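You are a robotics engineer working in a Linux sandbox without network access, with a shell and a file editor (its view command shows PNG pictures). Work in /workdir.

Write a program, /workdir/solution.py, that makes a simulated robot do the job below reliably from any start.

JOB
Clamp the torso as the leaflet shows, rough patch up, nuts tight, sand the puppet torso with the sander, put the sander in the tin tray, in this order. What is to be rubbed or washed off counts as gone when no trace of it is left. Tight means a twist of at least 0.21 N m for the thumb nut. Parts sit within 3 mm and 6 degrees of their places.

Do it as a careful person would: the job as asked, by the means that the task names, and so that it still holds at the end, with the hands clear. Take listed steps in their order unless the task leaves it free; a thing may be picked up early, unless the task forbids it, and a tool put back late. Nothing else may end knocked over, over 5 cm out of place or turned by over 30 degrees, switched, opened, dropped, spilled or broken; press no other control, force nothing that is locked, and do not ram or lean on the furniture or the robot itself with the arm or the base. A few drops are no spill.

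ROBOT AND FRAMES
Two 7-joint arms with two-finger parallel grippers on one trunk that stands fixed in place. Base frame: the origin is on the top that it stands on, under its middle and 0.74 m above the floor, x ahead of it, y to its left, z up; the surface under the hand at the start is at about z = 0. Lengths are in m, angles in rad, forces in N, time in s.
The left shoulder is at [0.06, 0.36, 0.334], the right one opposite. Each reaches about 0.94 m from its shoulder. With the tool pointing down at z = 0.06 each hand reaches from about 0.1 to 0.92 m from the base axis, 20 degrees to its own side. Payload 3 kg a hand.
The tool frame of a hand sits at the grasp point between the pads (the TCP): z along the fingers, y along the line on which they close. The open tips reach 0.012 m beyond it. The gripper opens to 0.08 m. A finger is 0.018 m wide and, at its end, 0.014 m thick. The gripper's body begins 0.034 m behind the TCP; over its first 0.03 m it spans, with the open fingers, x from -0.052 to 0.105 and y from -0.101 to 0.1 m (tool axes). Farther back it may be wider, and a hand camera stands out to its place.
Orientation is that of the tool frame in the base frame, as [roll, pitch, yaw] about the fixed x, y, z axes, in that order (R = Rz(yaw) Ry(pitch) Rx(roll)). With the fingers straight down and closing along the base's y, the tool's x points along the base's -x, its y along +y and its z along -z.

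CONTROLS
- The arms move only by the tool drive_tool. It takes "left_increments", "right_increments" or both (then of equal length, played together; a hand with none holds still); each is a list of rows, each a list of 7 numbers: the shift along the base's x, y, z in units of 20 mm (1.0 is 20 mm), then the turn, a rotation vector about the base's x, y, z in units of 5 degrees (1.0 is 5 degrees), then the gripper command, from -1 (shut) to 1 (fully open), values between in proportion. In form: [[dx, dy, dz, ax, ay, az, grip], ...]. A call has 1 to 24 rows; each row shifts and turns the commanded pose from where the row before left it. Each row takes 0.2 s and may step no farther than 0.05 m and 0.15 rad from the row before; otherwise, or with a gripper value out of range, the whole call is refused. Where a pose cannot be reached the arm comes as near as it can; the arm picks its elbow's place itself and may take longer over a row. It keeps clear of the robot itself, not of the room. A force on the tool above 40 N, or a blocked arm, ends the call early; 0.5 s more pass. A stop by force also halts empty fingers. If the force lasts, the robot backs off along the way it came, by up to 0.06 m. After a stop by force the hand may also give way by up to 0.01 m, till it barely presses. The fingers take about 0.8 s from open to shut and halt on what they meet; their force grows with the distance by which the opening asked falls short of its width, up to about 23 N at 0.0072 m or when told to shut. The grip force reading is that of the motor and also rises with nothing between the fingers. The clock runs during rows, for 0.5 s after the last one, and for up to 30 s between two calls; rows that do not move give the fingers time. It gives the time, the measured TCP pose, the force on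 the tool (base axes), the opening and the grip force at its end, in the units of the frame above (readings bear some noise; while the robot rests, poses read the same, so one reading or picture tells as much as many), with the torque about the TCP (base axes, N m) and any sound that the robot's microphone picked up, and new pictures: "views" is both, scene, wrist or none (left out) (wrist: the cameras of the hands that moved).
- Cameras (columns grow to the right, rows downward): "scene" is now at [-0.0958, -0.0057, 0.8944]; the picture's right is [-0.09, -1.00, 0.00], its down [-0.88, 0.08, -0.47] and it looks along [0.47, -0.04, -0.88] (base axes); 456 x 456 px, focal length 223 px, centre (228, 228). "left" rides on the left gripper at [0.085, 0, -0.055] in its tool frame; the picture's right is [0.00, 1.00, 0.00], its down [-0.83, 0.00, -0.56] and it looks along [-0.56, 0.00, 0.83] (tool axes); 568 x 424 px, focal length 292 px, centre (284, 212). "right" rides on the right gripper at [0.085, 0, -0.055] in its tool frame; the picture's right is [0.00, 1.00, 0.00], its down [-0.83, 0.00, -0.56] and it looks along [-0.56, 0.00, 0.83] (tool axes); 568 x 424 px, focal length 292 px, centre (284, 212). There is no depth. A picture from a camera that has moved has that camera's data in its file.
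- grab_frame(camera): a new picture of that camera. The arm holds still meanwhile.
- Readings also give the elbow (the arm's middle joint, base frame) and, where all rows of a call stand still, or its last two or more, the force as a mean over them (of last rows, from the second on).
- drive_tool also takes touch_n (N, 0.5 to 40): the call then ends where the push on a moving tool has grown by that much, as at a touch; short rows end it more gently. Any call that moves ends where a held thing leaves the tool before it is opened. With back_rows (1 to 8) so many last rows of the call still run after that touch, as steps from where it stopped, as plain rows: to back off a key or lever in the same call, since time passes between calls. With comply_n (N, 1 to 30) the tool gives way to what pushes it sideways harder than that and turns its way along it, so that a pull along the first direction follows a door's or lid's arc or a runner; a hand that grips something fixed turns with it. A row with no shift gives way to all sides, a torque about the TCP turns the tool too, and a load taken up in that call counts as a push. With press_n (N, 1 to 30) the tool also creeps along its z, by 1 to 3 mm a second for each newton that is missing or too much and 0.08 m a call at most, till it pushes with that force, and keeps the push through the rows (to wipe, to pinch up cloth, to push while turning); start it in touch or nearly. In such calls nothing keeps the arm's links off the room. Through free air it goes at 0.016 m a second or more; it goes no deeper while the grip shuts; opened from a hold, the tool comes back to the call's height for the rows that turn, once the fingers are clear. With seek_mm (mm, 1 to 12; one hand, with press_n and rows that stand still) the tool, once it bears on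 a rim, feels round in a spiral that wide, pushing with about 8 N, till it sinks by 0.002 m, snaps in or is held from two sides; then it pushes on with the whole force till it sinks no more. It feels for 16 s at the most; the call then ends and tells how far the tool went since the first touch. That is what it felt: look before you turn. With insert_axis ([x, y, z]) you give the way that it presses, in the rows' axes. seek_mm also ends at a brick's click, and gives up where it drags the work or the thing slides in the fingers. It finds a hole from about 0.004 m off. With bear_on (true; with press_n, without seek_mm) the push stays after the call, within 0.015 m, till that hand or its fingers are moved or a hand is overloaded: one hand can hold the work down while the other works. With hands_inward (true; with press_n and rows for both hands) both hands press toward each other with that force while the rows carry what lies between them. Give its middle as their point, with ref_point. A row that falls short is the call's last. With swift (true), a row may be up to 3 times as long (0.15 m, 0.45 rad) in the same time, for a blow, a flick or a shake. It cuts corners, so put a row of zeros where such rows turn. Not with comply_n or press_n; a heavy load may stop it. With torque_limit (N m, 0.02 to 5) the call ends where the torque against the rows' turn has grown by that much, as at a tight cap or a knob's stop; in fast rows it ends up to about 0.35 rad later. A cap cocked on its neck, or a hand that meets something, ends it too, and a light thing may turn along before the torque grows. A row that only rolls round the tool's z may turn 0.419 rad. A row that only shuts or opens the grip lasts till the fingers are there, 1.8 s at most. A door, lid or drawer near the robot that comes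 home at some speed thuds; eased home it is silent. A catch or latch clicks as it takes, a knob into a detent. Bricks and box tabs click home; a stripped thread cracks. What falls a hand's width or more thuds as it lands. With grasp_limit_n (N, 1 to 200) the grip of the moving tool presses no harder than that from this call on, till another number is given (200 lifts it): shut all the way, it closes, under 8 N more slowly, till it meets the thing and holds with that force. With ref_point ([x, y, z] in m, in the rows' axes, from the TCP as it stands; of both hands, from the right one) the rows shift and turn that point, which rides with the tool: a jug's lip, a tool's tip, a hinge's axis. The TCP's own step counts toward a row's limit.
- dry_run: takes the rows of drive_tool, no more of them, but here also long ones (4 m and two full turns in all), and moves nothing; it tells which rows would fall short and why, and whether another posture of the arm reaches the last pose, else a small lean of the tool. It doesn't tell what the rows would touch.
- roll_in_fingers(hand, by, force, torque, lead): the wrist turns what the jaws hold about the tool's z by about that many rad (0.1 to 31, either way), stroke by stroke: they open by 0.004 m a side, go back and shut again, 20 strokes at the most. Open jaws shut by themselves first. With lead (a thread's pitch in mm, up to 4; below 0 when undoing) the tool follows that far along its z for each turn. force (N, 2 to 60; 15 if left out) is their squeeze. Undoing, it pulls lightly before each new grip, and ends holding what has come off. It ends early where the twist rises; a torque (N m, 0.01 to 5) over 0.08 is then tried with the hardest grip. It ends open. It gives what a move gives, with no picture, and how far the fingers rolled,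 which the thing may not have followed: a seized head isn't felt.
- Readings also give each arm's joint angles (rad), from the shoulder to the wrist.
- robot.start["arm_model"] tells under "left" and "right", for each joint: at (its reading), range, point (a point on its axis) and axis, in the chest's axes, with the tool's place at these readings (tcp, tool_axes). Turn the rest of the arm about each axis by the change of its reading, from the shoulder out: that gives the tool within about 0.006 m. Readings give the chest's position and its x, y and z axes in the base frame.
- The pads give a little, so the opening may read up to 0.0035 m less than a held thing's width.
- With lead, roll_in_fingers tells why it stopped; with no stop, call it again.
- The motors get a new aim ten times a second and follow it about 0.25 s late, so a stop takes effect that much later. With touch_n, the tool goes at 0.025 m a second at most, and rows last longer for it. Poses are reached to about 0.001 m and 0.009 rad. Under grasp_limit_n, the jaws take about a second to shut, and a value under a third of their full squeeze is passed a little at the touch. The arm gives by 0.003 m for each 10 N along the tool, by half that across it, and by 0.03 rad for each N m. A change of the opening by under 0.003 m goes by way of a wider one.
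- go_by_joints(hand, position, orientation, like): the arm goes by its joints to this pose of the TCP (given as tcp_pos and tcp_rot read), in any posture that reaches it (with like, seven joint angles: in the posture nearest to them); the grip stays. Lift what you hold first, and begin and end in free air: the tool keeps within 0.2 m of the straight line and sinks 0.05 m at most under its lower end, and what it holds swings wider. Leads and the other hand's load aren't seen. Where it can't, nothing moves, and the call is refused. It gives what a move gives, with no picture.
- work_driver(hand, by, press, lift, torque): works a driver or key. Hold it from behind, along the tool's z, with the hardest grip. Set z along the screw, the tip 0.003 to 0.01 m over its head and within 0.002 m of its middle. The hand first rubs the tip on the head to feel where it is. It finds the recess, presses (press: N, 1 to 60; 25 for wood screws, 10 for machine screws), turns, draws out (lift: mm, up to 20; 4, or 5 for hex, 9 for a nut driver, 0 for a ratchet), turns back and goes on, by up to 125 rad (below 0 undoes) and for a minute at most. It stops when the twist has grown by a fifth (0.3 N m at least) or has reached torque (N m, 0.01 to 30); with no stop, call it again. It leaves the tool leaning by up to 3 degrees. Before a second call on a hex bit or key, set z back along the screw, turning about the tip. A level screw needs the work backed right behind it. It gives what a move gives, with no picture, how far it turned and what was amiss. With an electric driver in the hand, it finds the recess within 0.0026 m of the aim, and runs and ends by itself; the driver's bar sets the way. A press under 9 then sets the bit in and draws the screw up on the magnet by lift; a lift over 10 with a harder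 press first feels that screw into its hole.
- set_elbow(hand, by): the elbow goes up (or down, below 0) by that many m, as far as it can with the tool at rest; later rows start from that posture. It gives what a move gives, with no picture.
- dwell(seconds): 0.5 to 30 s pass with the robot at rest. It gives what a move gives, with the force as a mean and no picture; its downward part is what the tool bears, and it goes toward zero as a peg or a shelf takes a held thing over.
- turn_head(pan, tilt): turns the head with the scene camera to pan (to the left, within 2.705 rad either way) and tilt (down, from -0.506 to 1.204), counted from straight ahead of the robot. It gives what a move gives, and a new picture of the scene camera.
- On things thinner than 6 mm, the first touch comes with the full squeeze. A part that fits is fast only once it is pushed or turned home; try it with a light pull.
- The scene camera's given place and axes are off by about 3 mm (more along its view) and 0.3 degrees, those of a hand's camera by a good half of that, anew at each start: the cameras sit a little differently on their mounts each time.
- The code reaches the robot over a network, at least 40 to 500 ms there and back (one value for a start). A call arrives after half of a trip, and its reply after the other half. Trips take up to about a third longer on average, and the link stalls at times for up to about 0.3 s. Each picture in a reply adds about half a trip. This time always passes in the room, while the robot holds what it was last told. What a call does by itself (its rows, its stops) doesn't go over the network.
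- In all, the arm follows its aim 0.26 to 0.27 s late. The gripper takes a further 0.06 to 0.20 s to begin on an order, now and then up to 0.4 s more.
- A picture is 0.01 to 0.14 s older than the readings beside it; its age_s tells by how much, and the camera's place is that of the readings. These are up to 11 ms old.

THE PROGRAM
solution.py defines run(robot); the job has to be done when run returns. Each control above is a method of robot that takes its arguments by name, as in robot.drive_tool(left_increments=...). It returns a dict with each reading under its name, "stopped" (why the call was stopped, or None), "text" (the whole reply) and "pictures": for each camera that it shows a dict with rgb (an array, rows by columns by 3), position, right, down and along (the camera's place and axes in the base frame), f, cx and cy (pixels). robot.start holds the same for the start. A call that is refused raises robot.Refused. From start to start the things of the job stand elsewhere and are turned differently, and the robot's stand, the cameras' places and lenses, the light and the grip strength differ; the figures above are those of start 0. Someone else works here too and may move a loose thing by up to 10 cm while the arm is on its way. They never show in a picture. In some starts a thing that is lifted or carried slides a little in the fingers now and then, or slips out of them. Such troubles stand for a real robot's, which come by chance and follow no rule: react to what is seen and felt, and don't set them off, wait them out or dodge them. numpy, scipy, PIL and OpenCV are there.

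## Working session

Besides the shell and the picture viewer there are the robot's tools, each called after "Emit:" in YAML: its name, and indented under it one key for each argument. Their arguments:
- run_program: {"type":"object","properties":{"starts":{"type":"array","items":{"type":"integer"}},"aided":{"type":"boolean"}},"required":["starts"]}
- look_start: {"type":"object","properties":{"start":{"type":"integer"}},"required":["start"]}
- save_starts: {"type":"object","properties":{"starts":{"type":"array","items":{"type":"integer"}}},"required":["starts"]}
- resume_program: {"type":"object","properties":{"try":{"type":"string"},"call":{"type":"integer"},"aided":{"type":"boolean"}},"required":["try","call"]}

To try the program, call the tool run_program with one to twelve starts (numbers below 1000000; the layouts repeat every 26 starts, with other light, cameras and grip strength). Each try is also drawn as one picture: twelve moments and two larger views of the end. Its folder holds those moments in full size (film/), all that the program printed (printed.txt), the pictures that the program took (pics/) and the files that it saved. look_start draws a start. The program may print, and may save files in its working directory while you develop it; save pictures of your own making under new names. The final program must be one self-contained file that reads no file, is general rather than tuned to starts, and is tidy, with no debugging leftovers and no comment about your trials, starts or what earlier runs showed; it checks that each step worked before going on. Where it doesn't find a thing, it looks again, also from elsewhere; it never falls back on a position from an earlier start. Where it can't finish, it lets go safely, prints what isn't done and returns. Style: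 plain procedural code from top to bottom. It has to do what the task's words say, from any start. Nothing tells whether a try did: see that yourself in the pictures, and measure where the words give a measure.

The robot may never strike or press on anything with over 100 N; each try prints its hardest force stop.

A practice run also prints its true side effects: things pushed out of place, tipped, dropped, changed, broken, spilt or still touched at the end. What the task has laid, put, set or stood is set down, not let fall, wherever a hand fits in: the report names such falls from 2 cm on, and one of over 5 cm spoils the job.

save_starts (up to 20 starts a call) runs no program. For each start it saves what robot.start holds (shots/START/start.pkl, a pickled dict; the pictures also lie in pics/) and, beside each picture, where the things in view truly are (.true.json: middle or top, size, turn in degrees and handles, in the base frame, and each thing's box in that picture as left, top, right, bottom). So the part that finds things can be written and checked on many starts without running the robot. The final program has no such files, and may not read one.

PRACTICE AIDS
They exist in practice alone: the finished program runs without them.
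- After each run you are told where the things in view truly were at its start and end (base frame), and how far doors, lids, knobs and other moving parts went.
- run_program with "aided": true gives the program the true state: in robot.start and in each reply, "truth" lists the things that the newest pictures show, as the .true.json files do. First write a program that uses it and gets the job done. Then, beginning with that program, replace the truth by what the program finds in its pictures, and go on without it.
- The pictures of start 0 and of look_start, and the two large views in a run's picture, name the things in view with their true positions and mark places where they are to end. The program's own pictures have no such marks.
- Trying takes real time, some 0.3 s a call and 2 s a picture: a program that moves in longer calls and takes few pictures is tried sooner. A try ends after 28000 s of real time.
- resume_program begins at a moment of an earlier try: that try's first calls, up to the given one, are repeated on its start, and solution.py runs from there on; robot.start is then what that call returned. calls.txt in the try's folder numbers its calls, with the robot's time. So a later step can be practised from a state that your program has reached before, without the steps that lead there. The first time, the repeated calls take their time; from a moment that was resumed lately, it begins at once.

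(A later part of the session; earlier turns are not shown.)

View /workdir/v/m0.png

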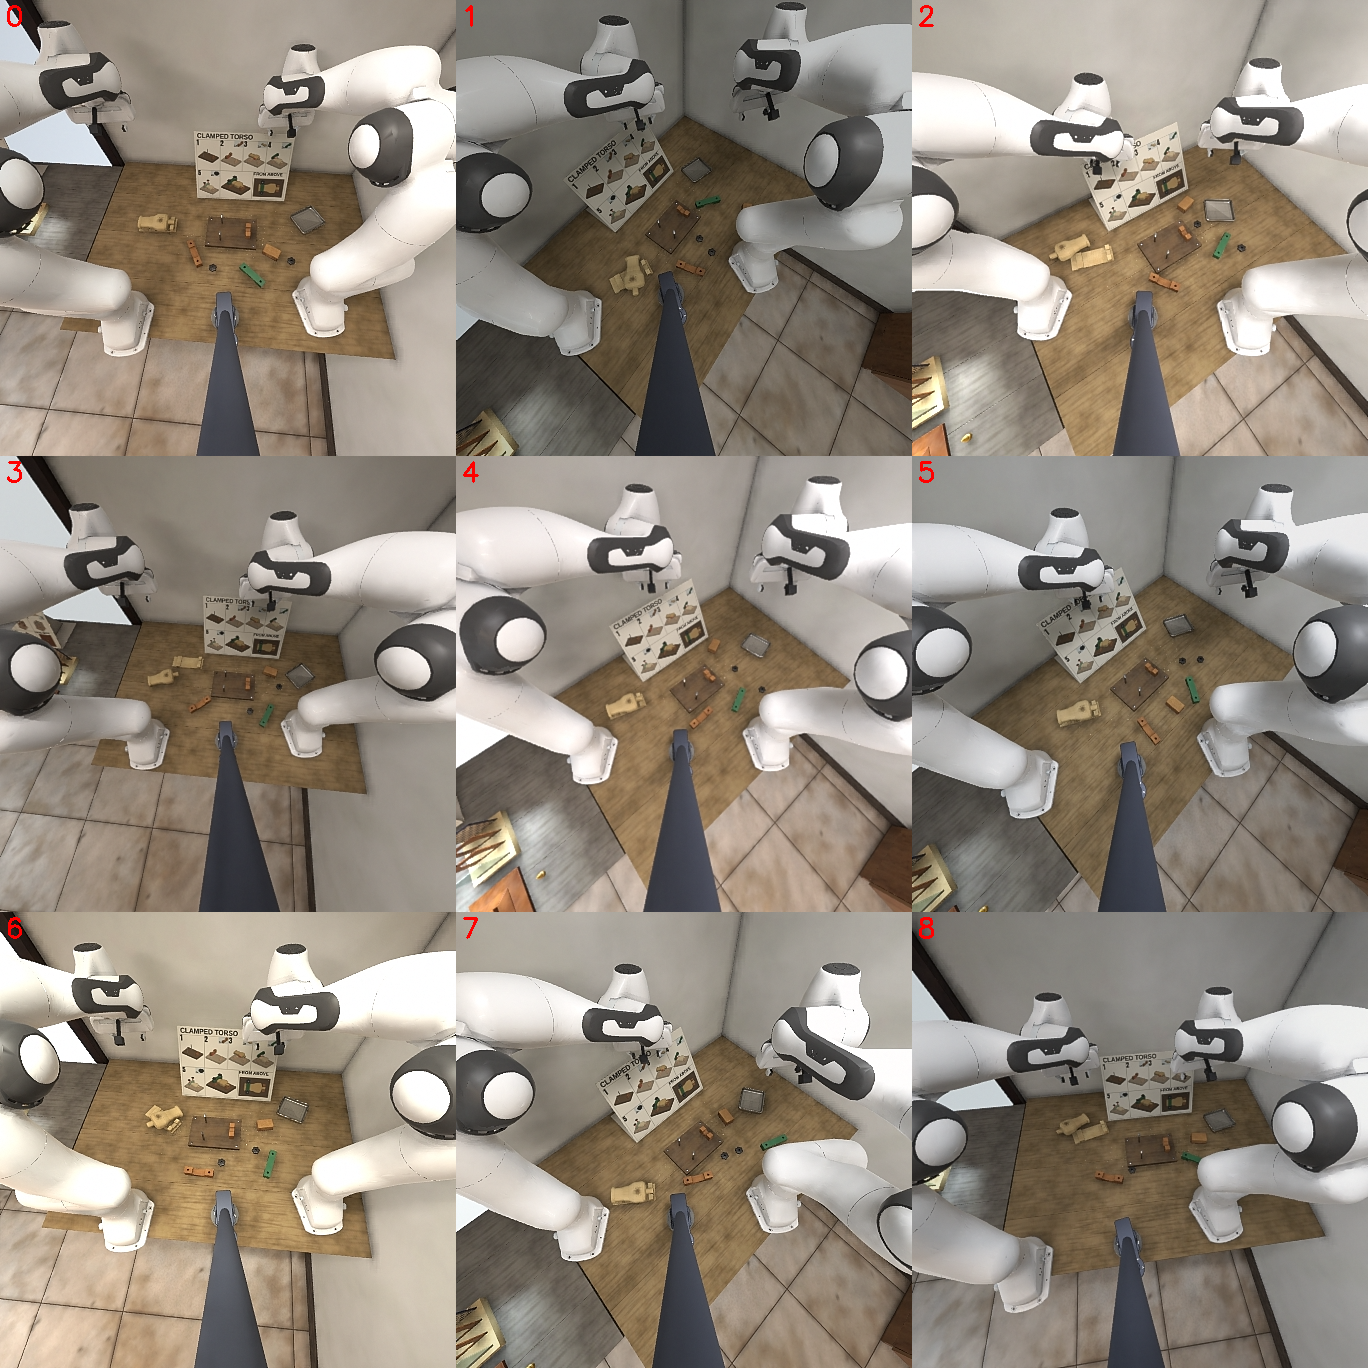

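```bash
cd /workdir; mkdir -p dev; cat > dev/lib0.py <<'E'
import numpy as np, cv2, pickle
from scipy.spatial.transform import Rotation as Rot

S = {}

def note(r):
    S['r'] = r
    return r

def pose(hand):
    r = S['r']
    return np.array(r[hand + '_tcp_pos'], float), Rot.from_euler('xyz', r[hand + '_tcp_rot']).as_matrix()

def down(yaw, lean=0.0):
    """Tool pointing down, camera on the side opposite to heading yaw; lean tips the fingers toward the camera's side"""
    return Rot.from_euler('z', yaw).as_matrix() @ Rot.from_euler('y', lean).as_matrix() @ np.diag([-1., 1, -1])

def rows_to(p0, R0, p1, R1, grip, step=0.04, turn=0.14):
    d = np.array(p1) - p0
    w = Rot.from_matrix(R1 @ R0.T).as_rotvec()
    n = max(1, int(np.ceil(np.linalg.norm(d) / step)), int(np.ceil(np.linalg.norm(w) / turn)))
    return [list(d / n / 0.02) + list(np.degrees(w) / n / 5) + [grip]] * n

def move(robot, hand, p, R, grip=1.0, **kw):
    p0, R0 = pose(hand)
    rows = rows_to(p0, R0, p, R, grip)
    for i in range(0, len(rows), 24):
        r = note(robot.drive_tool(**{hand + '_increments': [[float(x) for x in q] for q in rows[i:i + 24]]}, **kw))
        if r['stopped']:
            print('stopped', r['stopped'])
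            break
    p2, R2 = pose(hand)
    print('move', hand, np.round(p, 4), 'err', np.round(p2 - p, 4), np.round(Rot.from_matrix(R2 @ R.T).as_rotvec(), 4), r[hand + '_joint angles'], r['time_s'])
    return r

def cam_pose(target, dist, yaw, lean):
    R = down(yaw, lean)
    along = R @ np.array([-0.561, 0, 0.828])
    c = np.array(target) - dist * along
    return c - R @ np.array([0.085, 0, -0.055]), R

N = [0]
def snap(robot, cam, name):
    r = robot.grab_frame(camera=cam)
    p = r['pictures'][cam]
    pickle.dump({'pic': p, 'truth': r.get('truth'), 'r': {k: v for k, v in S['r'].items() if k != 'pictures'}}, open(f'{name}.pkl', 'wb'))
    return p
E
cat > dev/ex1.py <<'E'
def run(robot):
    note(robot.start)
    print(robot.start['truth'])
    # leaflet
    move(robot, 'right', [0.45, -0.2, 0.35], down(0))
    for k, (y, z) in enumerate([(-0.13, 0.14)]):
        p, R = cam_pose([0.60, y, z], 0.30, np.radians(-8), -0.25)
        r = move(robot, 'right', p, R)
        print(r['text'])
        snap(robot, 'right', f'leaf{k}')
    for k, (x, y, z) in enumerate([(0.565, -0.23, 0.07), (0.58, -0.11, 0.07), (0.59, 0.0, 0.07), (0.64, -0.24, 0.17), (0.66, -0.12, 0.17), (0.67, -0.02, 0.17)]):
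        p, R = cam_pose([x, y, z], 0.18, np.radians(-8), -0.2)
        move(robot, 'right', p, R)
        snap(robot, 'right', f'leafc{k}')
    move(robot, 'right', [0.35, -0.2, 0.25], down(0))
    for name, t, d, yaw, lean in [('jig', [0.35, -0.05, 0.02], 0.25, 0, 0.3), ('jig2', [0.35, -0.05, 0.02], 0.2, 0, 0.0), ('sander', [0.24, -0.214, 0.016], 0.17, 1.2, 0.0), ('bar', [0.151, -0.12, 0.013], 0.17, 1.2, 0), ('tray', [0.386, -0.406, 0.009], 0.2, 0, 0.2)]:
        p, R = cam_pose(t, d, yaw, lean)
        move(robot, 'right', p, R)
        snap(robot, 'right', name)
    move(robot, 'right', [0.4, -0.35, 0.3], down(0))
    for name, t, d, yaw, lean in [('torso', [0.419, 0.271, 0.031], 0.2, 0, 0.4), ('torso2', [0.419, 0.271, 0.031], 0.2, 0, -0.1), ('cradle', [0.262, 0.109, 0.017], 0.17, -0.5, 0), ('nut', [0.195, 0.037, 0.009], 0.15, -1.0, 0)]:
        p, R = cam_pose(t, d, yaw, lean)
        move(robot, 'left', p, R)
        snap(robot, 'left', name)
E
cat dev/lib0.py dev/ex1.py > solution.py
```

```text
(no output)
```

Emit:
run_program:
  starts: [0]
  aided: true

```text
start 0: the program ran to its end; ended at 36 s after 35 calls; force stops 0; side effects: none; picture: runs/004_start0/film.png
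truly, at the start (base frame, m): waist cradle middle [0.262, 0.109, 0.017], turned -71.0 degrees; puppet torso middle [0.419, 0.271, 0.031], turned -96.0 degrees; clamp bar middle [0.151, -0.12, 0.013], turned 132.0 degrees; thumb nut middle [0.195, 0.037, 0.009], turned -43.0 degrees; thumb nut middle [0.197, -0.289, 0.009], turned 11.0 degrees; sander middle [0.24, -0.214, 0.016], turned 145.0 degrees; jig tray top [0.386, -0.406, 0.004], turned -67.0 degrees; leaflet middle [0.623, -0.128, 0.133], turned -98.0 degrees; tin tray middle [0.386, -0.406, 0.009], turned -67.0 degrees; torso rest middle [0.419, 0.272, 0.014], turned -96.0 degrees
truly, at the end (base frame, m): waist cradle middle [0.262, 0.109, 0.017], turned -71.0 degrees; puppet torso middle [0.419, 0.271, 0.031], turned -96.0 degrees; clamp bar middle [0.151, -0.12, 0.013], turned 132.0 degrees; thumb nut middle [0.195, 0.037, 0.009], turned -43.0 degrees; thumb nut middle [0.197, -0.289, 0.009], turned 11.0 degrees; sander middle [0.24, -0.214, 0.016], turned 145.0 degrees; jig tray top [0.386, -0.406, 0.004], turned -67.0 degrees; tin tray middle [0.386, -0.406, 0.009], turned -67.0 degrees; leaflet middle [0.623, -0.128, 0.133], turned -98.0 degrees
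n, tilt: [-0.087, 1.08]
move right [ 0.531  -0.2252  0.159 ] err [-0.0017 -0.0019  0.0006] [-0.0005 -0.0009  0.002 ] [0.009, 0.077, 0.253, 2.555, -0.293, 0.339, 0.665] 4.8
move right [ 0.546  -0.1052  0.159 ] err [ 0.0027 -0.0002  0.0017] [-0.0036 -0.0005  0.0013] [0.187, 0.234, 0.291, 2.316, -0.412, 0.471, 0.962] 6.3
move right [0.556  0.0048 0.159 ] err [ 0.0015  0.0016 -0.002 ] [ 0.0014 -0.0012 -0.0016] [0.356, 0.408, 0.3, 2.053, -0.466, 0.599, 1.14] 8.3
move right [ 0.606  -0.2352  0.259 ] err [0.004  0.004  0.0023] [ 0.0004 -0.0011 -0.0018] [0.005, 0.058, 0.237, 2.25, -0.143, 0.654, 0.487] 11.2
move right [ 0.626  -0.1152  0.259 ] err [-0.0022 -0.0026 -0.002 ] [ 0.0014 -0.0012 -0.0016] [0.138, 0.209, 0.297, 2.058, -0.253, 0.728, 0.738] 13.2
move right [ 0.636  -0.0152  0.259 ] err [-0.0003  0.0017 -0.0014] [-0.0014  0.0012 -0.0023] [0.284, 0.387, 0.314, 1.798, -0.333, 0.848, 0.915] 14.5
move right [ 0.35 -0.2   0.25] err [-0.0018 -0.0028  0.0021] [ 0.0096 -0.004   0.0036] [0.255, -0.609, 0.264, 2.857, 0.202, 0.88, 0.34] 17.0
move right [ 0.3421 -0.05    0.1815] err [ 0.003  -0.0008  0.0012] [-0.012   0.      0.0021] [0.333, -0.017, 0.428, 2.482, 0.257, 0.92, 0.579] 18.6
move right [ 0.3228 -0.05    0.1306] err [-0.0023  0.001  -0.0002] [ 0.0056  0.009  -0.0036] [0.38, -0.005, 0.494, 2.71, 0.028, 0.438, 0.852] 19.9
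move right [ 0.2362 -0.2237  0.1018] err [0.0173 0.0354 0.0048] [ 0.0009 -0.0046 -0.2474] [-0.269, -1.234, 1.581, 3.032, 1.545, 1.23, -1.105] 23.0
move right [ 0.1472 -0.1297  0.0988] err [ 0.1015 -0.0544  0.0072] [ 0.0007 -0.0008 -0.2354] [-0.244, -1.304, 1.6, 3.033, 1.571, 1.302, -1.096] 24.0
move right [ 0.3813 -0.406   0.1228] err [-0.0934  0.1563 -0.0143] [ 0.0716 -0.1282  0.6742] [-0.576, -1.393, 1.595, 3.011, 1.531, 1.438, -1.115] 25.3
move right [ 0.4  -0.35  0.3 ] err [-0.0013  0.0018  0.0024] [-0.0016 -0.002   0.0066] [-1.031, -1.089, 0.941, 2.679, 0.815, 1.386, -0.663] 28.6
move left [0.437  0.271  0.1435] err [ 0.002   0.0008 -0.0024] [ 0.0033 -0.002  -0.002 ] [0.14, 0.08, 0.061, 2.482, 0.084, 0.972, 0.14] 30.8
move left [0.3809 0.271  0.1383] err [-0.0021  0.0006  0.0022] [-0.0016 -0.001   0.0034] [0.157, -0.26, 0.141, 3.004, 0.028, 0.297, 0.271] 32.3
move left [0.2529 0.114  0.1028] err [-0.0009 -0.004  -0.0018] [-0.005   0.0005 -0.0026] [0.138, -0.157, 0.911, 2.972, 0.459, 0.29, 0.099] 34.5
move left [0.1955 0.0363 0.0782] err [0.003  0.0026 0.0024] [0.0078 0.0008 0.0004] [0.108, 0.105, 0.958, 2.857, -0.37, 0.248, 0.426] 36.1
```

```bash
cd /workdir; ls runs/004_start0 runs/004_start0/pics; cat runs/004_start0/calls.txt | head -20; sed -n 2,30p runs/004_start0/printed.txt | cut -c1-300
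cat > dev/mont.py <<'E'
import sys, pickle, numpy as np, cv2
from PIL import Image
out, cols, scale = sys.argv[1], int(sys.argv[2]), float(sys.argv[3])
ims=[]
for f in sys.argv[4:]:
    if f.endswith('.pkl'):
        d=pickle.load(open(f,'rb')); im=(d['pic'] if 'pic' in d else d)['rgb']
    else: im=np.array(Image.open(f).convert('RGB'))
    if im.shape[0]==424: im=im[::-1,::-1]
    im=cv2.resize(np.ascontiguousarray(im),None,fx=scale,fy=scale,interpolation=cv2.INTER_CUBIC if scale>1 else cv2.INTER_AREA)
    cv2.putText(im,f.split('/')[-1][:-4],(4,14),0,0.45,(255,0,0),1)
    ims.append(im)
H=max(i.shape[0] for i in ims);W=max(i.shape[1] for i in ims)
ims=[np.pad(i,((0,H-i.shape[0]),(0,W-i.shape[1]),(0,0))) for i in ims]
while len(ims)%cols: ims.append(np.zeros_like(ims[0]))
Image.fromarray(np.vstack([np.hstack(ims[i:i+cols]) for i in range(0,len(ims),cols)])).save(out)
E
R=runs/004_start0; python3 dev/mont.py v/a.png 1 2 $R/leaf0.pkl; python3 dev/mont.py v/b.png 3 1 $R/leafc5.pkl $R/leafc4.pkl $R/leafc3.pkl $R/leafc2.pkl $R/leafc1.pkl $R/leafc0.pkl;  python3 dev/mont.py v/c.png 3 1 $R/{jig,jig2,sander,bar,tray,torso,torso2,cradle,nut}.pkl
```

```text
runs/004_start0:
bar.pkl
calls.txt
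cradle.pkl
film
film.png
jig.pkl
jig2.pkl
leaf0.pkl
leafc0.pkl
leafc1.pkl
leafc2.pkl
leafc3.pkl
leafc4.pkl
leafc5.pkl
nut.pkl
pics
printed.txt
sander.pkl
solution.py
torso.pkl
torso2.pkl
tray.pkl

runs/004_start0/pics:
000_left.json
000_left.png
000_right.json
000_right.png
000_scene.json
000_scene.png
003_right.json
003_right.png
005_right.json
005_right.png
008_right.json
008_right.png
010_right.json
010_right.png
012_right.json
012_right.png
015_right.json
015_right.png
017_right.json
017_right.png
021_right.json
021_right.png
023_right.json
023_right.png
025_right.json
025_right.png
028_right.json
028_right.png
030_right.json
030_right.png
034_left.json
034_left.png
036_left.json
036_left.png
038_left.json
038_left.png
041_left.json
041_left.png
1 1.8 s drive_tool
2 3.0 s drive_tool
3 3.1 s grab_frame
4 4.8 s drive_tool
5 4.9 s grab_frame
6 6.3 s drive_tool
7 6.3 s grab_frame
8 8.3 s drive_tool
9 8.4 s grab_frame
10 11.2 s drive_tool
11 11.2 s grab_frame
12 13.2 s drive_tool
13 13.3 s grab_frame
14 14.5 s drive_tool
15 14.6 s grab_frame
16 17.0 s drive_tool
17 18.6 s drive_tool
18 18.6 s grab_frame
19 19.9 s drive_tool
20 19.9 s grab_frame
move right [ 0.45 -0.2   0.35] err [ 0.0001 -0.0009 -0.0013] [ 0.0004 -0.004  -0.0016] [0.201, -0.405, 0.173, 2.442, 0.073, 1.098, 0.328] 1.8
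move right [ 0.4727 -0.1121  0.3068] err [-0.0015  0.0007  0.0013] [0.0015 0.0069 0.0022] [0.18, -0.276, 0.394, 2.473, -0.077, 0.74, 0.761] 3.0
time_s: 3.0
left_tcp_pos: [0.6008, 0.3446, 0.3773]
left_tcp_rot: [3.142, 0.0, -3.142]
left_force: [-0.8, 0.2, 0.1]
left_ft_torque: [-0.02, 0.01, 0.02]
left_finger_gap: 0.0802
left_gripper_force: 0.0
left_joint angles: [0.058, -0.051, -0.028, 2.011, -0.002, 1.182, 0.03]
left_elbow: [0.1262, 0.3598, 0.6543]
right_tcp_pos: [0.4712, -0.1114, 0.3081]
right_tcp_rot: [3.141, 0.243, 3.004]
right_force: [-0.2, -0.7, -0.2]
right_ft_torque: [0.0, -0.02, 0.02]
right_finger_gap: 0.0803
right_gripper_force: 0.0
right_joint angles: [0.18, -0.276, 0.394, 2.473, -0.077, 0.74, 0.761]
right_elbow: [0.0419, -0.3314, 0.6586]
right joints allow a turn about the tool's z of: [1.92, -4.538]
chest position: [0.0001, 0.0, 0.334]
chest axes: [[1.0, 0.0, 0.0], [0.0, 1.0, 0.0], [0.0, 0.0, 1.0]]
head pan, tilt: [-0.087, 1.08]
move right [ 0.531  -0.2252  0.159 ] err [-0.0017 -0.0019  0.0006] [-0.0005 -0.0009  0.002 ] [0.009, 0.077, 0.253, 2.555, -0.293, 0.339, 0.665] 4.8
move right [ 0.546  -0.1052  0.159 ] err [ 0.0027 -0.0002  0.0017] [-0.0036 -0.0005  0.0013] [0.187, 0.234, 0.291, 2.316, -0.412, 0.471, 0.962] 6.3
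move right [0.556  0.0048 0.159 ] err [ 0.0015  0.0016 -0.002 ] [ 0.0014 -0.0012 -0.0016] [0.356, 0.408, 0.3, 2.053, -0.466, 0.599, 1.14] 8.3
move right [ 0.606  -0.2352  0.259 ] err [0.004  0.004  0.0023] [ 0.0004 -0.0011 -0.0018] [0.005, 0.058, 0.237, 2.25, -0.143, 0.654, 0.487] 11.2
move right [ 0.626  -0.1152  0.259 ] err [-0.0022 -0.0026 -0.002 ] [ 0.0014 -0.0012 -0.0016] [0.138, 0.209, 0.297, 2.058, -0.253, 0.728, 0.738] 13.2
move right [ 0.636  -0.0152  0.259 ] err [-0.0003  0.0017 -0.0014] [-0.0014  0.0012 -0.0023] [0.284, 0.387, 0.314, 1.798, -0.333, 0.848, 0.915] 14.5
```

View /workdir/v/a.png

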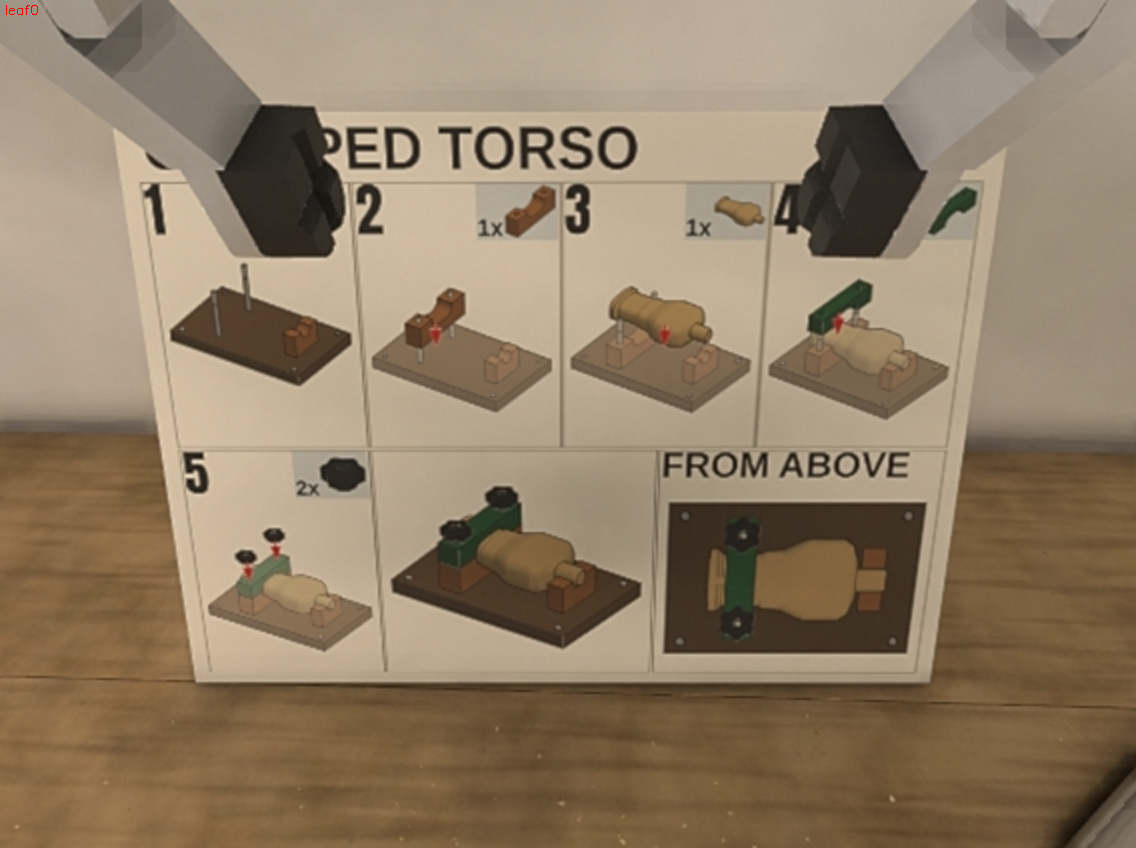

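View /workdir/v/b.png

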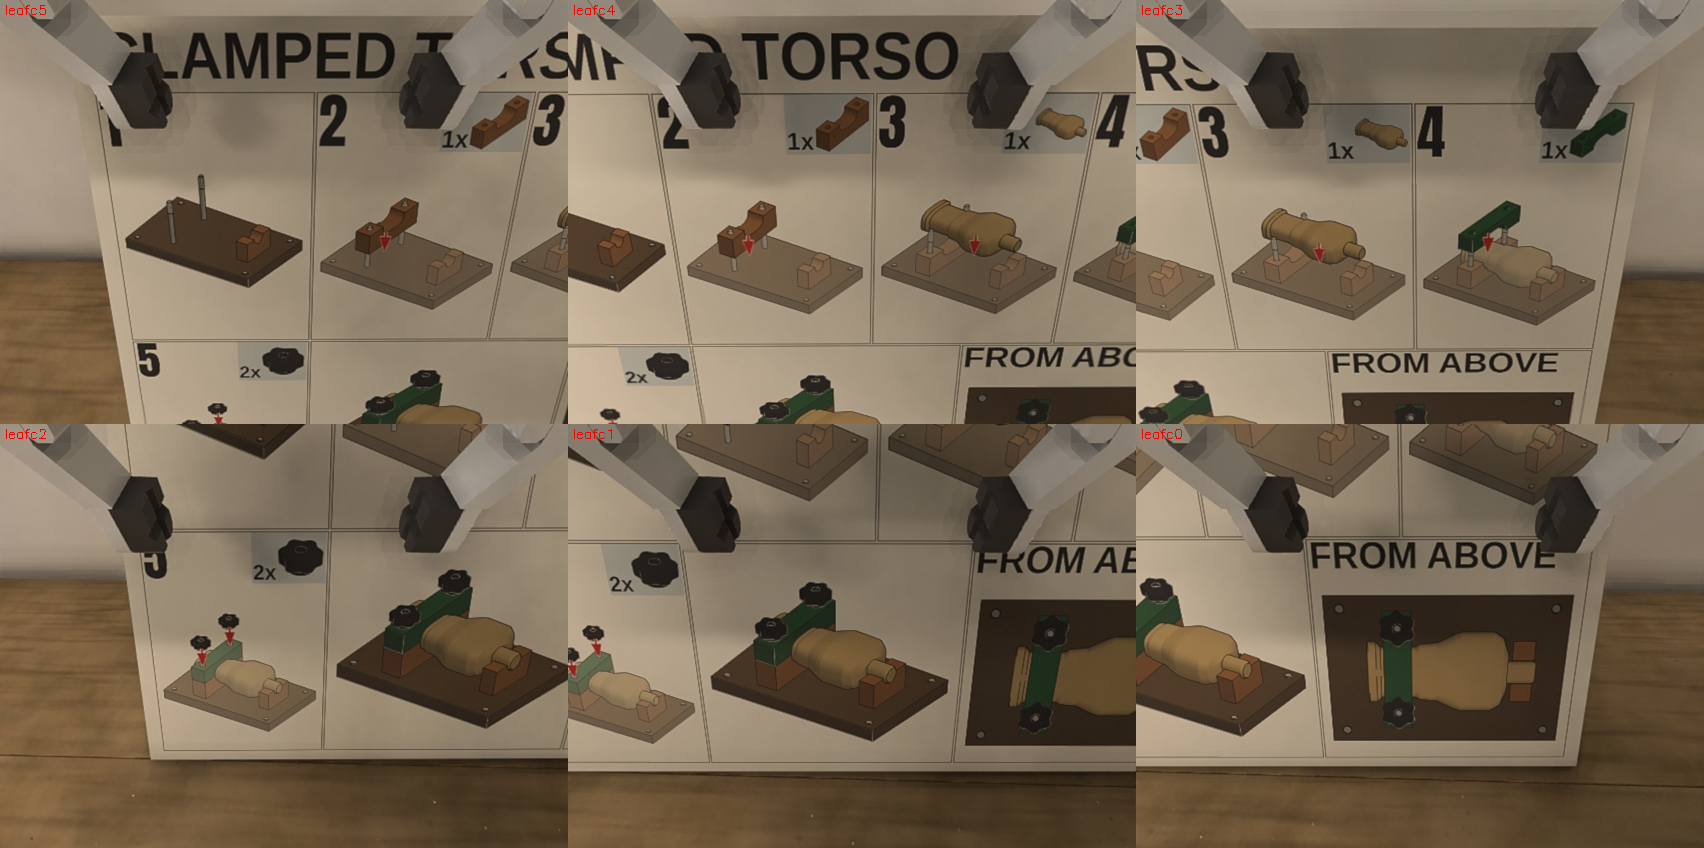

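View /workdir/v/c.png

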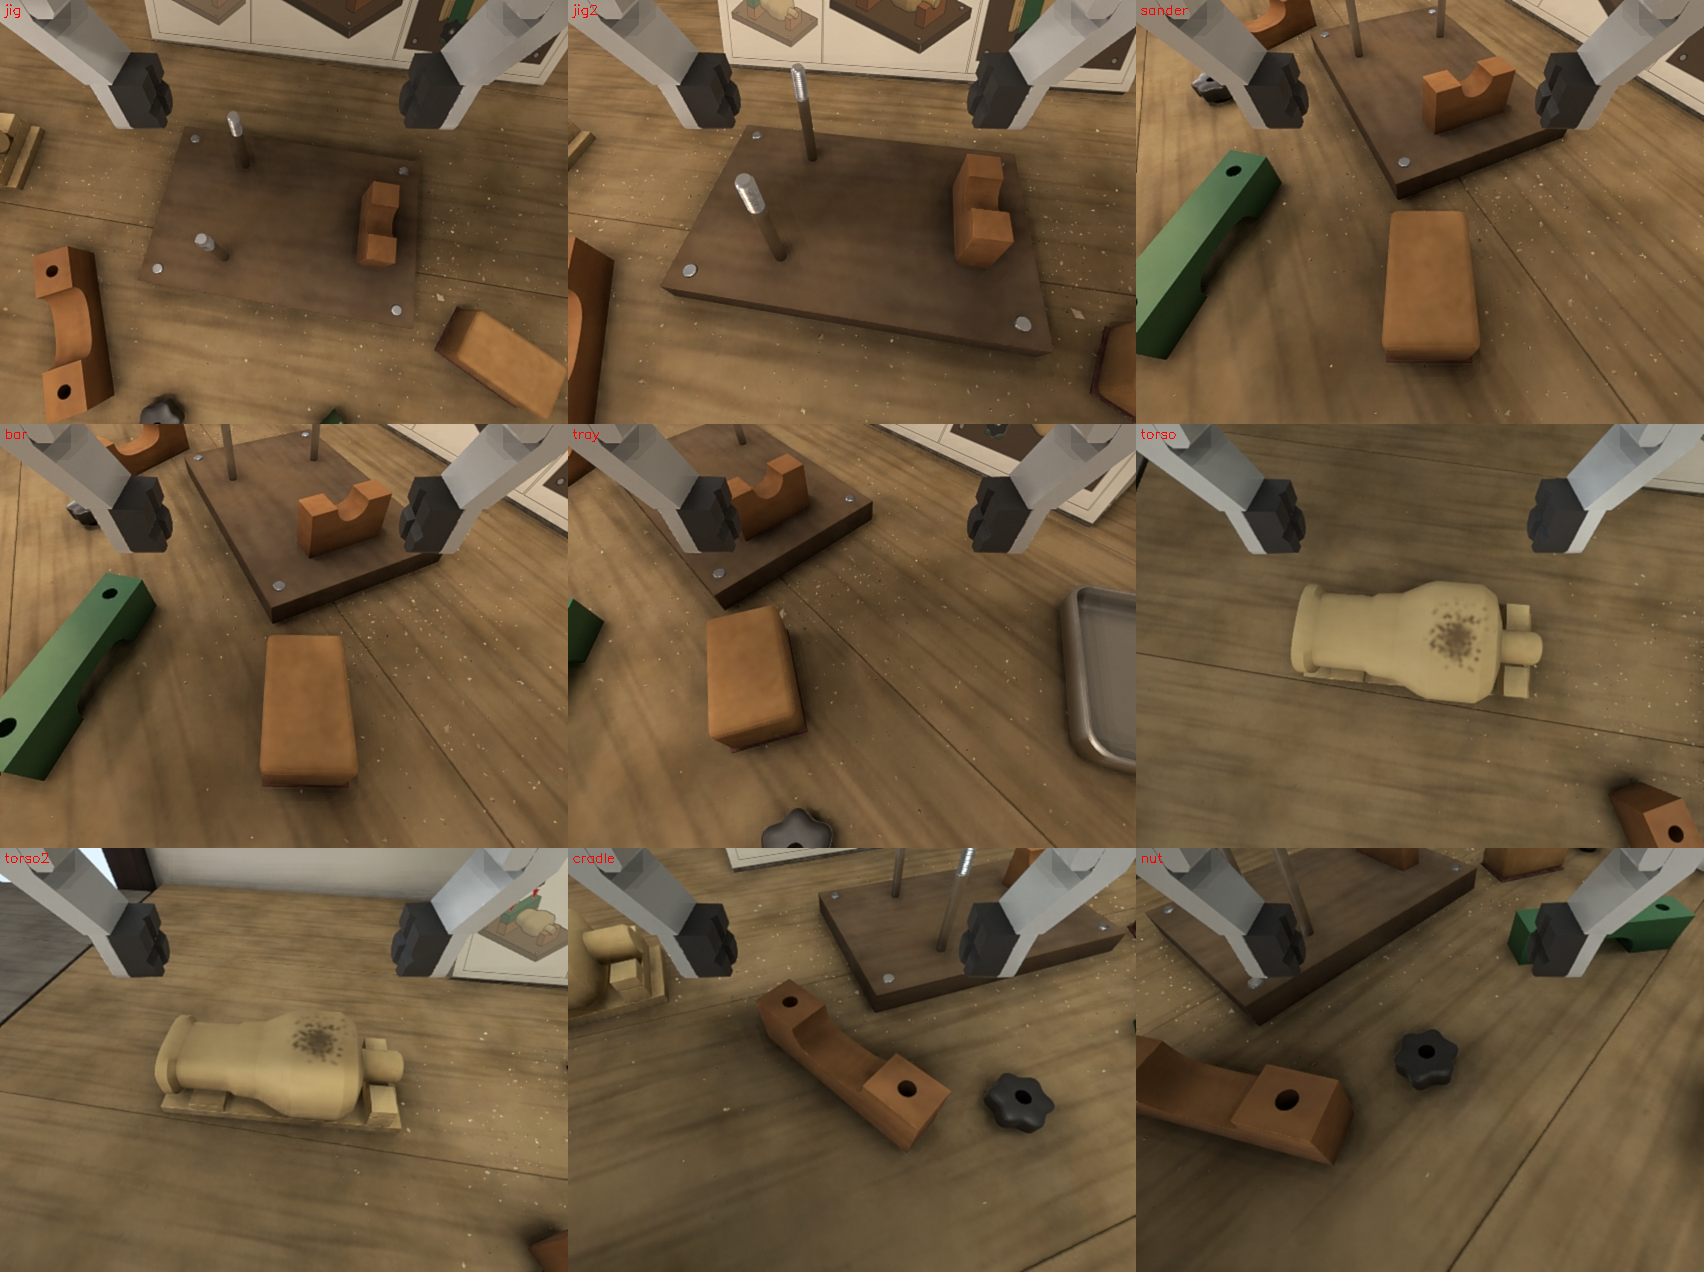

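```bash
cd /workdir; cat > dev/ex2.py <<'E'
def show(tag, r, hand='left'):
    print(tag, r[hand+'_tcp_pos'], r[hand+'_tcp_rot'], r[hand+'_joint angles'], r[hand+'_force'], r['time_s'], r['stopped'])
def run(robot):
    note(robot.start)
    Z=[0,0,0,0,0,0,1]
    show('start', robot.start)
    r=robot.drive_tool(left_increments=[[-2,-1,0,0,0,0,1]]*5); show('-0.2,-0.1', r)
    r=robot.drive_tool(left_increments=[Z]); show('zero', r)
    r=robot.dwell(seconds=1); show('dwell', r)
    r=robot.drive_tool(left_increments=[Z]*3); show('zero', r)
    r=robot.drive_tool(left_increments=[[0,0,-2,0,0,0,1]]*5); show('z-0.2', r)
    r=robot.drive_tool(left_increments=[Z]); show('zero', r)
    for k in range(4):
        r=robot.drive_tool(left_increments=[[0.015,0,0,0,0,0,1]]); show('x+0.3mm', r)
    for k in range(4):
        r=robot.drive_tool(left_increments=[[-0.015,0,0,0,0,0,1]]); show('x-0.3mm', r)
    for k in range(4):
        r=robot.drive_tool(left_increments=[[0,0,0,0,0,0.04,1]]); show('yaw+0.0035', r)
    for k in range(4):
        r=robot.drive_tool(left_increments=[[0,0,0,0.04,0,0,1]]); show('roll+0.0035', r)
    print(r.keys())
    r=robot.dry_run(left_increments=[[-15,5,0,0,0,0,1],[0,0,0,0,0,20,1]]); print(r)
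    r=robot.dry_run(left_increments=[[-10,-25,0,0,0,0,1]]); print(r)
    r=robot.dry_run(left_increments=[[1,0,0,0,0,0,1]]); print(r)
    r=robot.go_by_joints(hand='left', position=[0.3,0.0,0.2], orientation=[3.1416,0,2.0]); show('gbj', r); print(r['text'])
    r=robot.drive_tool(left_increments=[Z]); show('zero', r)
    r=robot.set_elbow(hand='left', by=-0.1); show('elbow', r); print(r['text'])
    r=robot.turn_head(pan=0.0, tilt=1.2); print(r['text'])
    try:
        r=robot.go_by_joints(hand='left', position=[0.1,0.36,0.1], orientation=[3.1416,0,2.0]); show('gbj', r); print(r['text'])
    except robot.Refused as e: print('refused', e)
E
cat dev/lib0.py dev/ex2.py > solution.py
```

```text
(no output)
```

Emit:
run_program:
  starts: [0]

```text
start 0: the program ran to its end; ended at 27 s after 30 calls; force stops 0; side effects: none; picture: runs/005_start0/film.png
truly, at the start (base frame, m): waist cradle middle [0.262, 0.109, 0.017], turned -71.0 degrees; puppet torso middle [0.419, 0.271, 0.031], turned -96.0 degrees; clamp bar middle [0.151, -0.12, 0.013], turned 132.0 degrees; thumb nut middle [0.195, 0.037, 0.009], turned -43.0 degrees; thumb nut middle [0.197, -0.289, 0.009], turned 11.0 degrees; sander middle [0.24, -0.214, 0.016], turned 145.0 degrees; jig tray top [0.386, -0.406, 0.004], turned -67.0 degrees; leaflet middle [0.623, -0.128, 0.133], turned -98.0 degrees; tin tray middle [0.386, -0.406, 0.009], turned -67.0 degrees; torso rest middle [0.419, 0.272, 0.014], turned -96.0 degrees
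truly, at the end (base frame, m): puppet torso middle [0.419, 0.271, 0.031], turned -96.0 degrees; clamp bar middle [0.151, -0.12, 0.013], turned 132.0 degrees; thumb nut middle [0.197, -0.289, 0.009], turned 11.0 degrees; sander middle [0.24, -0.214, 0.016], turned 145.0 degrees; jig tray top [0.386, -0.406, 0.004], turned -67.0 degrees; leaflet middle [0.623, -0.128, 0.133], turned -98.0 degrees; torso rest middle [0.419, 0.272, 0.014], turned -96.0 degrees; tin tray middle [0.386, -0.406, 0.009], turned -67.0 degrees
0003, 0.1994]
left_tcp_rot: [3.14, 0.003, 2.0]
left_force: [0.2, 0.1, -0.2]
left_ft_torque: [0.0, -0.01, -0.02]
left_finger_gap: 0.0802
left_gripper_force: 0.0
left_joint angles: [0.569, -0.136, 0.422, 2.602, 0.091, 0.663, -0.223]
left_elbow: [0.0654, 0.3143, 0.6556]
right_tcp_pos: [0.6373, -0.28, 0.2918]
right_tcp_rot: [3.142, 0.0, 3.142]
right_force: [-0.3, -0.5, 0.2]
right_ft_torque: [0.0, -0.01, -0.01]
right_finger_gap: 0.0803
right_gripper_force: 0.0
right_joint angles: [0.084, 0.143, 0.056, 1.995, -0.009, 1.005, 0.145]
right_elbow: [0.1823, -0.3438, 0.6372]
chest position: [0.0001, 0.0, 0.334]
chest axes: [[1.0, -0.0001, 0.0], [0.0001, 1.0, 0.0], [0.0, 0.0, 1.0]]
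head pan, tilt: [-0.087, 1.08]
zero [0.3001, 0.0, 0.1994] [-3.142, 0.003, 2.002] [0.569, -0.138, 0.422, 2.602, 0.093, 0.661, -0.223] [0.2, -0.1, 0.1] 22.9 None
elbow [0.3, -0.0001, 0.1998] [-3.142, 0.003, 2.002] [-0.438, -0.815, 1.431, 2.524, 0.988, 1.045, -0.855] [0.0, -0.5, -0.5] 25.4 None
time_s: 25.4
left_tcp_pos: [0.3, -0.0001, 0.1998]
left_tcp_rot: [-3.142, 0.003, 2.002]
left_force: [0.0, -0.5, -0.5]
left_ft_torque: [0.04, 0.0, -0.02]
left_finger_gap: 0.0802
left_gripper_force: 0.1
left_joint angles: [-0.438, -0.815, 1.431, 2.524, 0.988, 1.045, -0.855]
left_elbow: [-0.1073, 0.1922, 0.5595]
right_tcp_pos: [0.6374, -0.2796, 0.2918]
right_tcp_rot: [3.142, 0.0, 3.142]
right_force: [0.0, 0.1, -0.3]
right_ft_torque: [-0.02, 0.0, -0.04]
right_finger_gap: 0.0803
right_gripper_force: 0.1
right_joint angles: [0.084, 0.143, 0.056, 1.993, -0.009, 1.005, 0.145]
right_elbow: [0.1874, -0.3429, 0.6347]
chest position: [0.0001, 0.0, 0.334]
chest axes: [[1.0, 0.0, 0.0], [0.0, 1.0, 0.0], [0.0, 0.0, 1.0]]
head pan, tilt: [-0.087, 1.08]
time_s: 26.5
left_tcp_pos: [0.3, 0.0, 0.1998]
left_tcp_rot: [-3.142, 0.003, 2.004]
left_force: [0.0, 0.5, -0.5]
left_ft_torque: [0.04, 0.01, 0.01]
left_finger_gap: 0.0802
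left_gripper_force: 0.1
left_joint angles: [-0.438, -0.813, 1.431, 2.524, 0.986, 1.044, -0.853]
left_elbow: [-0.1073, 0.1922, 0.5595]
right_tcp_pos: [0.6375, -0.2796, 0.2919]
right_tcp_rot: [3.142, 0.0, 3.142]
right_force: [-0.1, 0.1, -0.6]
right_ft_torque: [0.04, 0.0, 0.04]
right_finger_gap: 0.0803
right_gripper_force: 0.0
right_joint angles: [0.084, 0.143, 0.056, 1.993, -0.009, 1.005, 0.145]
right_elbow: [0.1874, -0.3429, 0.6347]
chest position: [0.0001, 0.0, 0.334]
chest axes: [[1.0, 0.0, 0.0], [0.0, 1.0, 0.0], [0.0, 0.0, 1.0]]
head pan, tilt: [0.002, 1.201]
refused it found no way there; nothing moved
```

```bash
cd /workdir; cat runs/005*/printed.txt | cut -c1-900
```

```text
start [0.6009, 0.3443, 0.3773] [3.142, 0.0, -3.142] [0.058, -0.051, -0.028, 2.011, -0.002, 1.182, 0.03] [0.2, -0.1, 0.1] 0.0 None
-0.2,-0.1 [0.403, 0.2429, 0.3783] [3.142, 0.002, -3.142] [0.18, -0.62, 0.129, 2.536, 0.079, 1.222, 0.258] [-0.4, -0.2, 0.7] 1.8 None
zero [0.4031, 0.2429, 0.3783] [3.142, 0.0, -3.142] [0.18, -0.618, 0.127, 2.534, 0.079, 1.223, 0.257] [0.7, -0.6, -0.5] 2.6 None
dwell [0.4032, 0.2429, 0.3783] [3.142, 0.0, -3.142] [0.18, -0.618, 0.129, 2.534, 0.079, 1.223, 0.257] [-0.4, 0.3, -0.1] 4.2 None
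zero [0.4032, 0.2429, 0.3783] [3.142, 0.0, -3.142] [0.18, -0.618, 0.127, 2.534, 0.079, 1.223, 0.257] [-0.2, -0.2, -0.1] 5.3 None
z-0.2 [0.4009, 0.2419, 0.1775] [3.142, -0.002, -3.142] [0.173, -0.279, 0.178, 2.836, 0.089, 0.585, 0.269] [0.4, -1.2, -0.1] 6.9 None
zero [0.4009, 0.2419, 0.1774] [3.142, 0.0, -3.142] [0.173, -0.279, 0.178, 2.836, 0.089, 0.583, 0.269] [-0.8, 0.1, -0.7] 7.7 None
x+0.3mm [0.4019, 0.243, 0.1775] [3.142, 0.0, -3.142] [0.171, -0.278, 0.176, 2.834, 0.087, 0.581, 0.267] [0.8, -0.7, 0.2] 8.5 None
x+0.3mm [0.4021, 0.244, 0.1773] [3.142, 0.0, -3.142] [0.169, -0.278, 0.175, 2.836, 0.087, 0.581, 0.265] [0.1, 0.6, 0.6] 9.2 None
x+0.3mm [0.4021, 0.244, 0.1774] [3.142, 0.0, -3.142] [0.169, -0.278, 0.175, 2.836, 0.087, 0.581, 0.265] [-0.2, 0.7, 0.0] 10.0 None
x+0.3mm [0.4021, 0.244, 0.1773] [3.142, 0.0, -3.142] [0.169, -0.278, 0.175, 2.836, 0.087, 0.581, 0.265] [-0.3, -0.1, -0.4] 10.8 None
x-0.3mm [0.4021, 0.244, 0.1773] [3.142, 0.0, -3.142] [0.169, -0.278, 0.175, 2.836, 0.087, 0.581, 0.265] [0.2, -0.4, -0.2] 11.6 None
x-0.3mm [0.4021, 0.244, 0.1773] [3.142, 0.0, -3.142] [0.169, -0.278, 0.175, 2.836, 0.087, 0.581, 0.265] [-0.3, 0.4, -0.2] 12.5 None
x-0.3mm [0.402, 0.2442, 0.1764] [3.142, 0.0, -3.142] [0.169, -0.274, 0.175, 2.836, 0.086, 0.578, 0.265] [0.3, 0.7, 0.2] 13.3 None
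x-0.3mm [0.401, 0.2442, 0.1774] [3.142, 0.0, -3.142] [0.171, -0.281, 0.175, 2.84, 0.087, 0.581, 0.265] [-0.9, -0.3, 0.0] 14.1 None
yaw+0.0035 [0.401, 0.2442, 0.1773] [3.142, 0.0, -3.142] [0.171, -0.281, 0.175, 2.838, 0.087, 0.581, 0.265] [0.0, -0.1, -0.6] 14.9 None
yaw+0.0035 [0.4009, 0.2441, 0.1763] [-3.141, 0.0, -3.133] [0.169, -0.278, 0.176, 2.84, 0.089, 0.578, 0.274] [-0.4, -0.7, -0.4] 15.7 None
yaw+0.0035 [0.4009, 0.2441, 0.1772] [-3.141, 0.0, -3.133] [0.169, -0.281, 0.176, 2.838, 0.089, 0.581, 0.274] [0.4, -0.5, -0.3] 16.4 None
yaw+0.0035 [0.4004, 0.2441, 0.1766] [-3.141, 0.0, -3.133] [0.169, -0.281, 0.176, 2.841, 0.089, 0.578, 0.274] [0.2, -0.1, 0.7] 17.2 None
roll+0.0035 [0.4006, 0.2452, 0.1765] [3.141, 0.0, -3.124] [0.168, -0.281, 0.176, 2.841, 0.089, 0.579, 0.279] [0.0, 0.6, -0.7] 18.0 None
roll+0.0035 [0.4006, 0.245, 0.1766] [3.133, 0.0, -3.124] [0.162, -0.281, 0.183, 2.84, 0.077, 0.581, 0.293] [-0.7, 0.2, -0.1] 18.8 None
roll+0.0035 [0.4016, 0.2448, 0.1776] [3.133, 0.0, -3.124] [0.162, -0.281, 0.183, 2.836, 0.075, 0.585, 0.291] [0.7, 0.0, 0.0] 19.6 None
roll+0.0035 [0.4015, 0.2448, 0.1775] [3.133, 0.0, -3.124] [0.162, -0.281, 0.183, 2.836, 0.075, 0.585, 0.291] [0.2, -0.6, -0.5] 20.3 None
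dict_keys(['stopped', 'text', 'time_s', 'left_tcp_pos', 'left_tcp_rot', 'left_force', 'left_ft_torque', 'left_finger_gap', 'left_gripper_force', 'left_joint angles', 'left_elbow', 'right_tcp_pos', 'right_tcp_rot', 'right_force', 'right_ft_torque', 'right_finger_gap', 'right_gripper_force', 'right_joint angles', 'right_elbow', "left joints allow a turn about the tool's z of", 'chest position', 'chest axes', 'head pan, tilt', 'pictures'])
{'stopped': None, 'text': "left hand would fall short: row 1, 2 (row 1: the arm would meet the robot's body; short by 0.211 m and 0.0 rad; no clear posture reaches the last pose from here)", 'left hand would fall short': "row 1, 2 (row 1: the arm would meet the robot's body; short by 0.211 m and 0.0 rad; no clear posture reaches the last pose from here)", 'pictures': {}}
{'stopped': None, 'text': 'every row is in reach', 'every row is in reach': '', 'pictures': {}}
{'stopped': None, 'text': 'every row is in reach', 'every row is in reach': '', 'pictures': {}}
gbj [0.2998, -0.0003, 0.1994] [3.14, 0.003, 2.0] [0.569, -0.136, 0.422, 2.602, 0.091, 0.663, -0.223] [0.2, 0.1, -0.2] 22.2 None
time_s: 22.2
left_tcp_pos: [0.2998, -0.0003, 0.1994]
left_tcp_rot: [3.14, 0.003, 2.0]
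left_force: [0.2, 0.1, -0.2]
left_ft_torque: [0.0, -0.01, -0.02]
left_finger_gap: 0.0802
left_gripper_force: 0.0
left_joint angles: [0.569, -0.136, 0.422, 2.602, 0.091, 0.663, -0.223]
left_elbow: [0.0654, 0.3143, 0.6556]
right_tcp_pos: [0.6373, -0.28, 0.2918]
right_tcp_rot: [3.142, 0.0, 3.142]
right_force: [-0.3, -0.5, 0.2]
right_ft_torque: [0.0, -0.01, -0.01]
right_finger_gap: 0.0803
right_gripper_force: 0.0
right_joint angles: [0.084, 0.143, 0.056, 1.995, -0.009, 1.005, 0.145]
right_elbow: [0.1823, -0.3438, 0.6372]
chest position: [0.0001, 0.0, 0.334]
chest axes: [[1.0, -0.0001, 0.0], [0.0001, 1.0, 0.0], [0.0, 0.0, 1.0]]
head pan, tilt: [-0.087, 1.08]
zero [0.3001, 0.0, 0.1994] [-3.142, 0.003, 2.002] [0.569, -0.138, 0.422, 2.602, 0.093, 0.661, -0.223] [0.2, -0.1, 0.1] 22.9 None
elbow [0.3, -0.0001, 0.1998] [-3.142, 0.003, 2.002] [-0.438, -0.815, 1.431, 2.524, 0.988, 1.045, -0.855] [0.0, -0.5, -0.5] 25.4 None
time_s: 25.4
left_tcp_pos: [0.3, -0.0001, 0.1998]
left_tcp_rot: [-3.142, 0.003, 2.002]
left_force: [0.0, -0.5, -0.5]
left_ft_torque: [0.04, 0.0, -0.02]
left_finger_gap: 0.0802
left_gripper_force: 0.1
left_joint angles: [-0.438, -0.815, 1.431, 2.524, 0.988, 1.045, -0.855]
left_elbow: [-0.1073, 0.1922, 0.5595]
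right_tcp_pos: [0.6374, -0.2796, 0.2918]
right_tcp_rot: [3.142, 0.0, 3.142]
right_force: [0.0, 0.1, -0.3]
right_ft_torque: [-0.02, 0.0, -0.04]
right_finger_gap: 0.0803
right_gripper_force: 0.1
right_joint angles: [0.084, 0.143, 0.056, 1.993, -0.009, 1.005, 0.145]
right_elbow: [0.1874, -0.3429, 0.6347]
chest position: [0.0001, 0.0, 0.334]
chest axes: [[1.0, 0.0, 0.0], [0.0, 1.0, 0.0], [0.0, 0.0, 1.0]]
head pan, tilt: [-0.087, 1.08]
time_s: 26.5
left_tcp_pos: [0.3, 0.0, 0.1998]
left_tcp_rot: [-3.142, 0.003, 2.004]
left_force: [0.0, 0.5, -0.5]
left_ft_torque: [0.04, 0.01, 0.01]
left_finger_gap: 0.0802
left_gripper_force: 0.1
left_joint angles: [-0.438, -0.813, 1.431, 2.524, 0.986, 1.044, -0.853]
left_elbow: [-0.1073, 0.1922, 0.5595]
right_tcp_pos: [0.6375, -0.2796, 0.2919]
right_tcp_rot: [3.142, 0.0, 3.142]
right_force: [-0.1, 0.1, -0.6]
right_ft_torque: [0.04, 0.0, 0.04]
right_finger_gap: 0.0803
right_gripper_force: 0.0
right_joint angles: [0.084, 0.143, 0.056, 1.993, -0.009, 1.005, 0.145]
right_elbow: [0.1874, -0.3429, 0.6347]
chest position: [0.0001, 0.0, 0.334]
chest axes: [[1.0, 0.0, 0.0], [0.0, 1.0, 0.0], [0.0, 0.0, 1.0]]
head pan, tilt: [0.002, 1.201]
refused it found no way there; nothing moved
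```

```bash
cd /workdir; cat > dev/topview.py <<'E'
import pickle, numpy as np, cv2, sys
from PIL import Image
def top(p, z=0.0, res=0.004):
    xs=np.arange(1.0,-0.3,-res); ys=np.arange(0.85,-0.95,-res)
    X,Y=np.meshgrid(xs,ys,indexing='ij')
    P=np.stack([X,Y,np.full_like(X,z)],-1)-p['position']
    d=P@p['along']; u=p['cx']+p['f']*(P@p['right'])/d; v=p['cy']+p['f']*(P@p['down'])/d
    im=cv2.remap(p['rgb'],(u-0.5).astype('f4'),(v-0.5).astype('f4'),cv2.INTER_CUBIC)
    for x in np.arange(-0.2,1,0.2):
        r=int((1.0-x)/res); im[r,::4]=(255,255,0); cv2.putText(im,f'{x:.1f}',(0,r),0,0.35,(255,255,0))
    for y in np.arange(-0.8,0.85,0.2):
        c=int((0.85-y)/res); im[::4,c]=(255,255,0); cv2.putText(im,f'{y:.1f}',(c,10),0,0.35,(255,255,0))
    return im
ims=[]
for s in [0,1,2,3,5,8,11,14,16,18,23,25]:
    d=pickle.load(open(f'shots/{s}/start.pkl','rb'))
    im=top(d['pictures']['scene']); cv2.putText(im,str(s),(30,40),0,0.8,(255,0,0),2); ims.append(im)
Image.fromarray(np.vstack([np.hstack(ims[i:i+4]) for i in range(0,12,4)])).save('v/a.png')
E
python3 dev/topview.py
```

```text
(no output)
```

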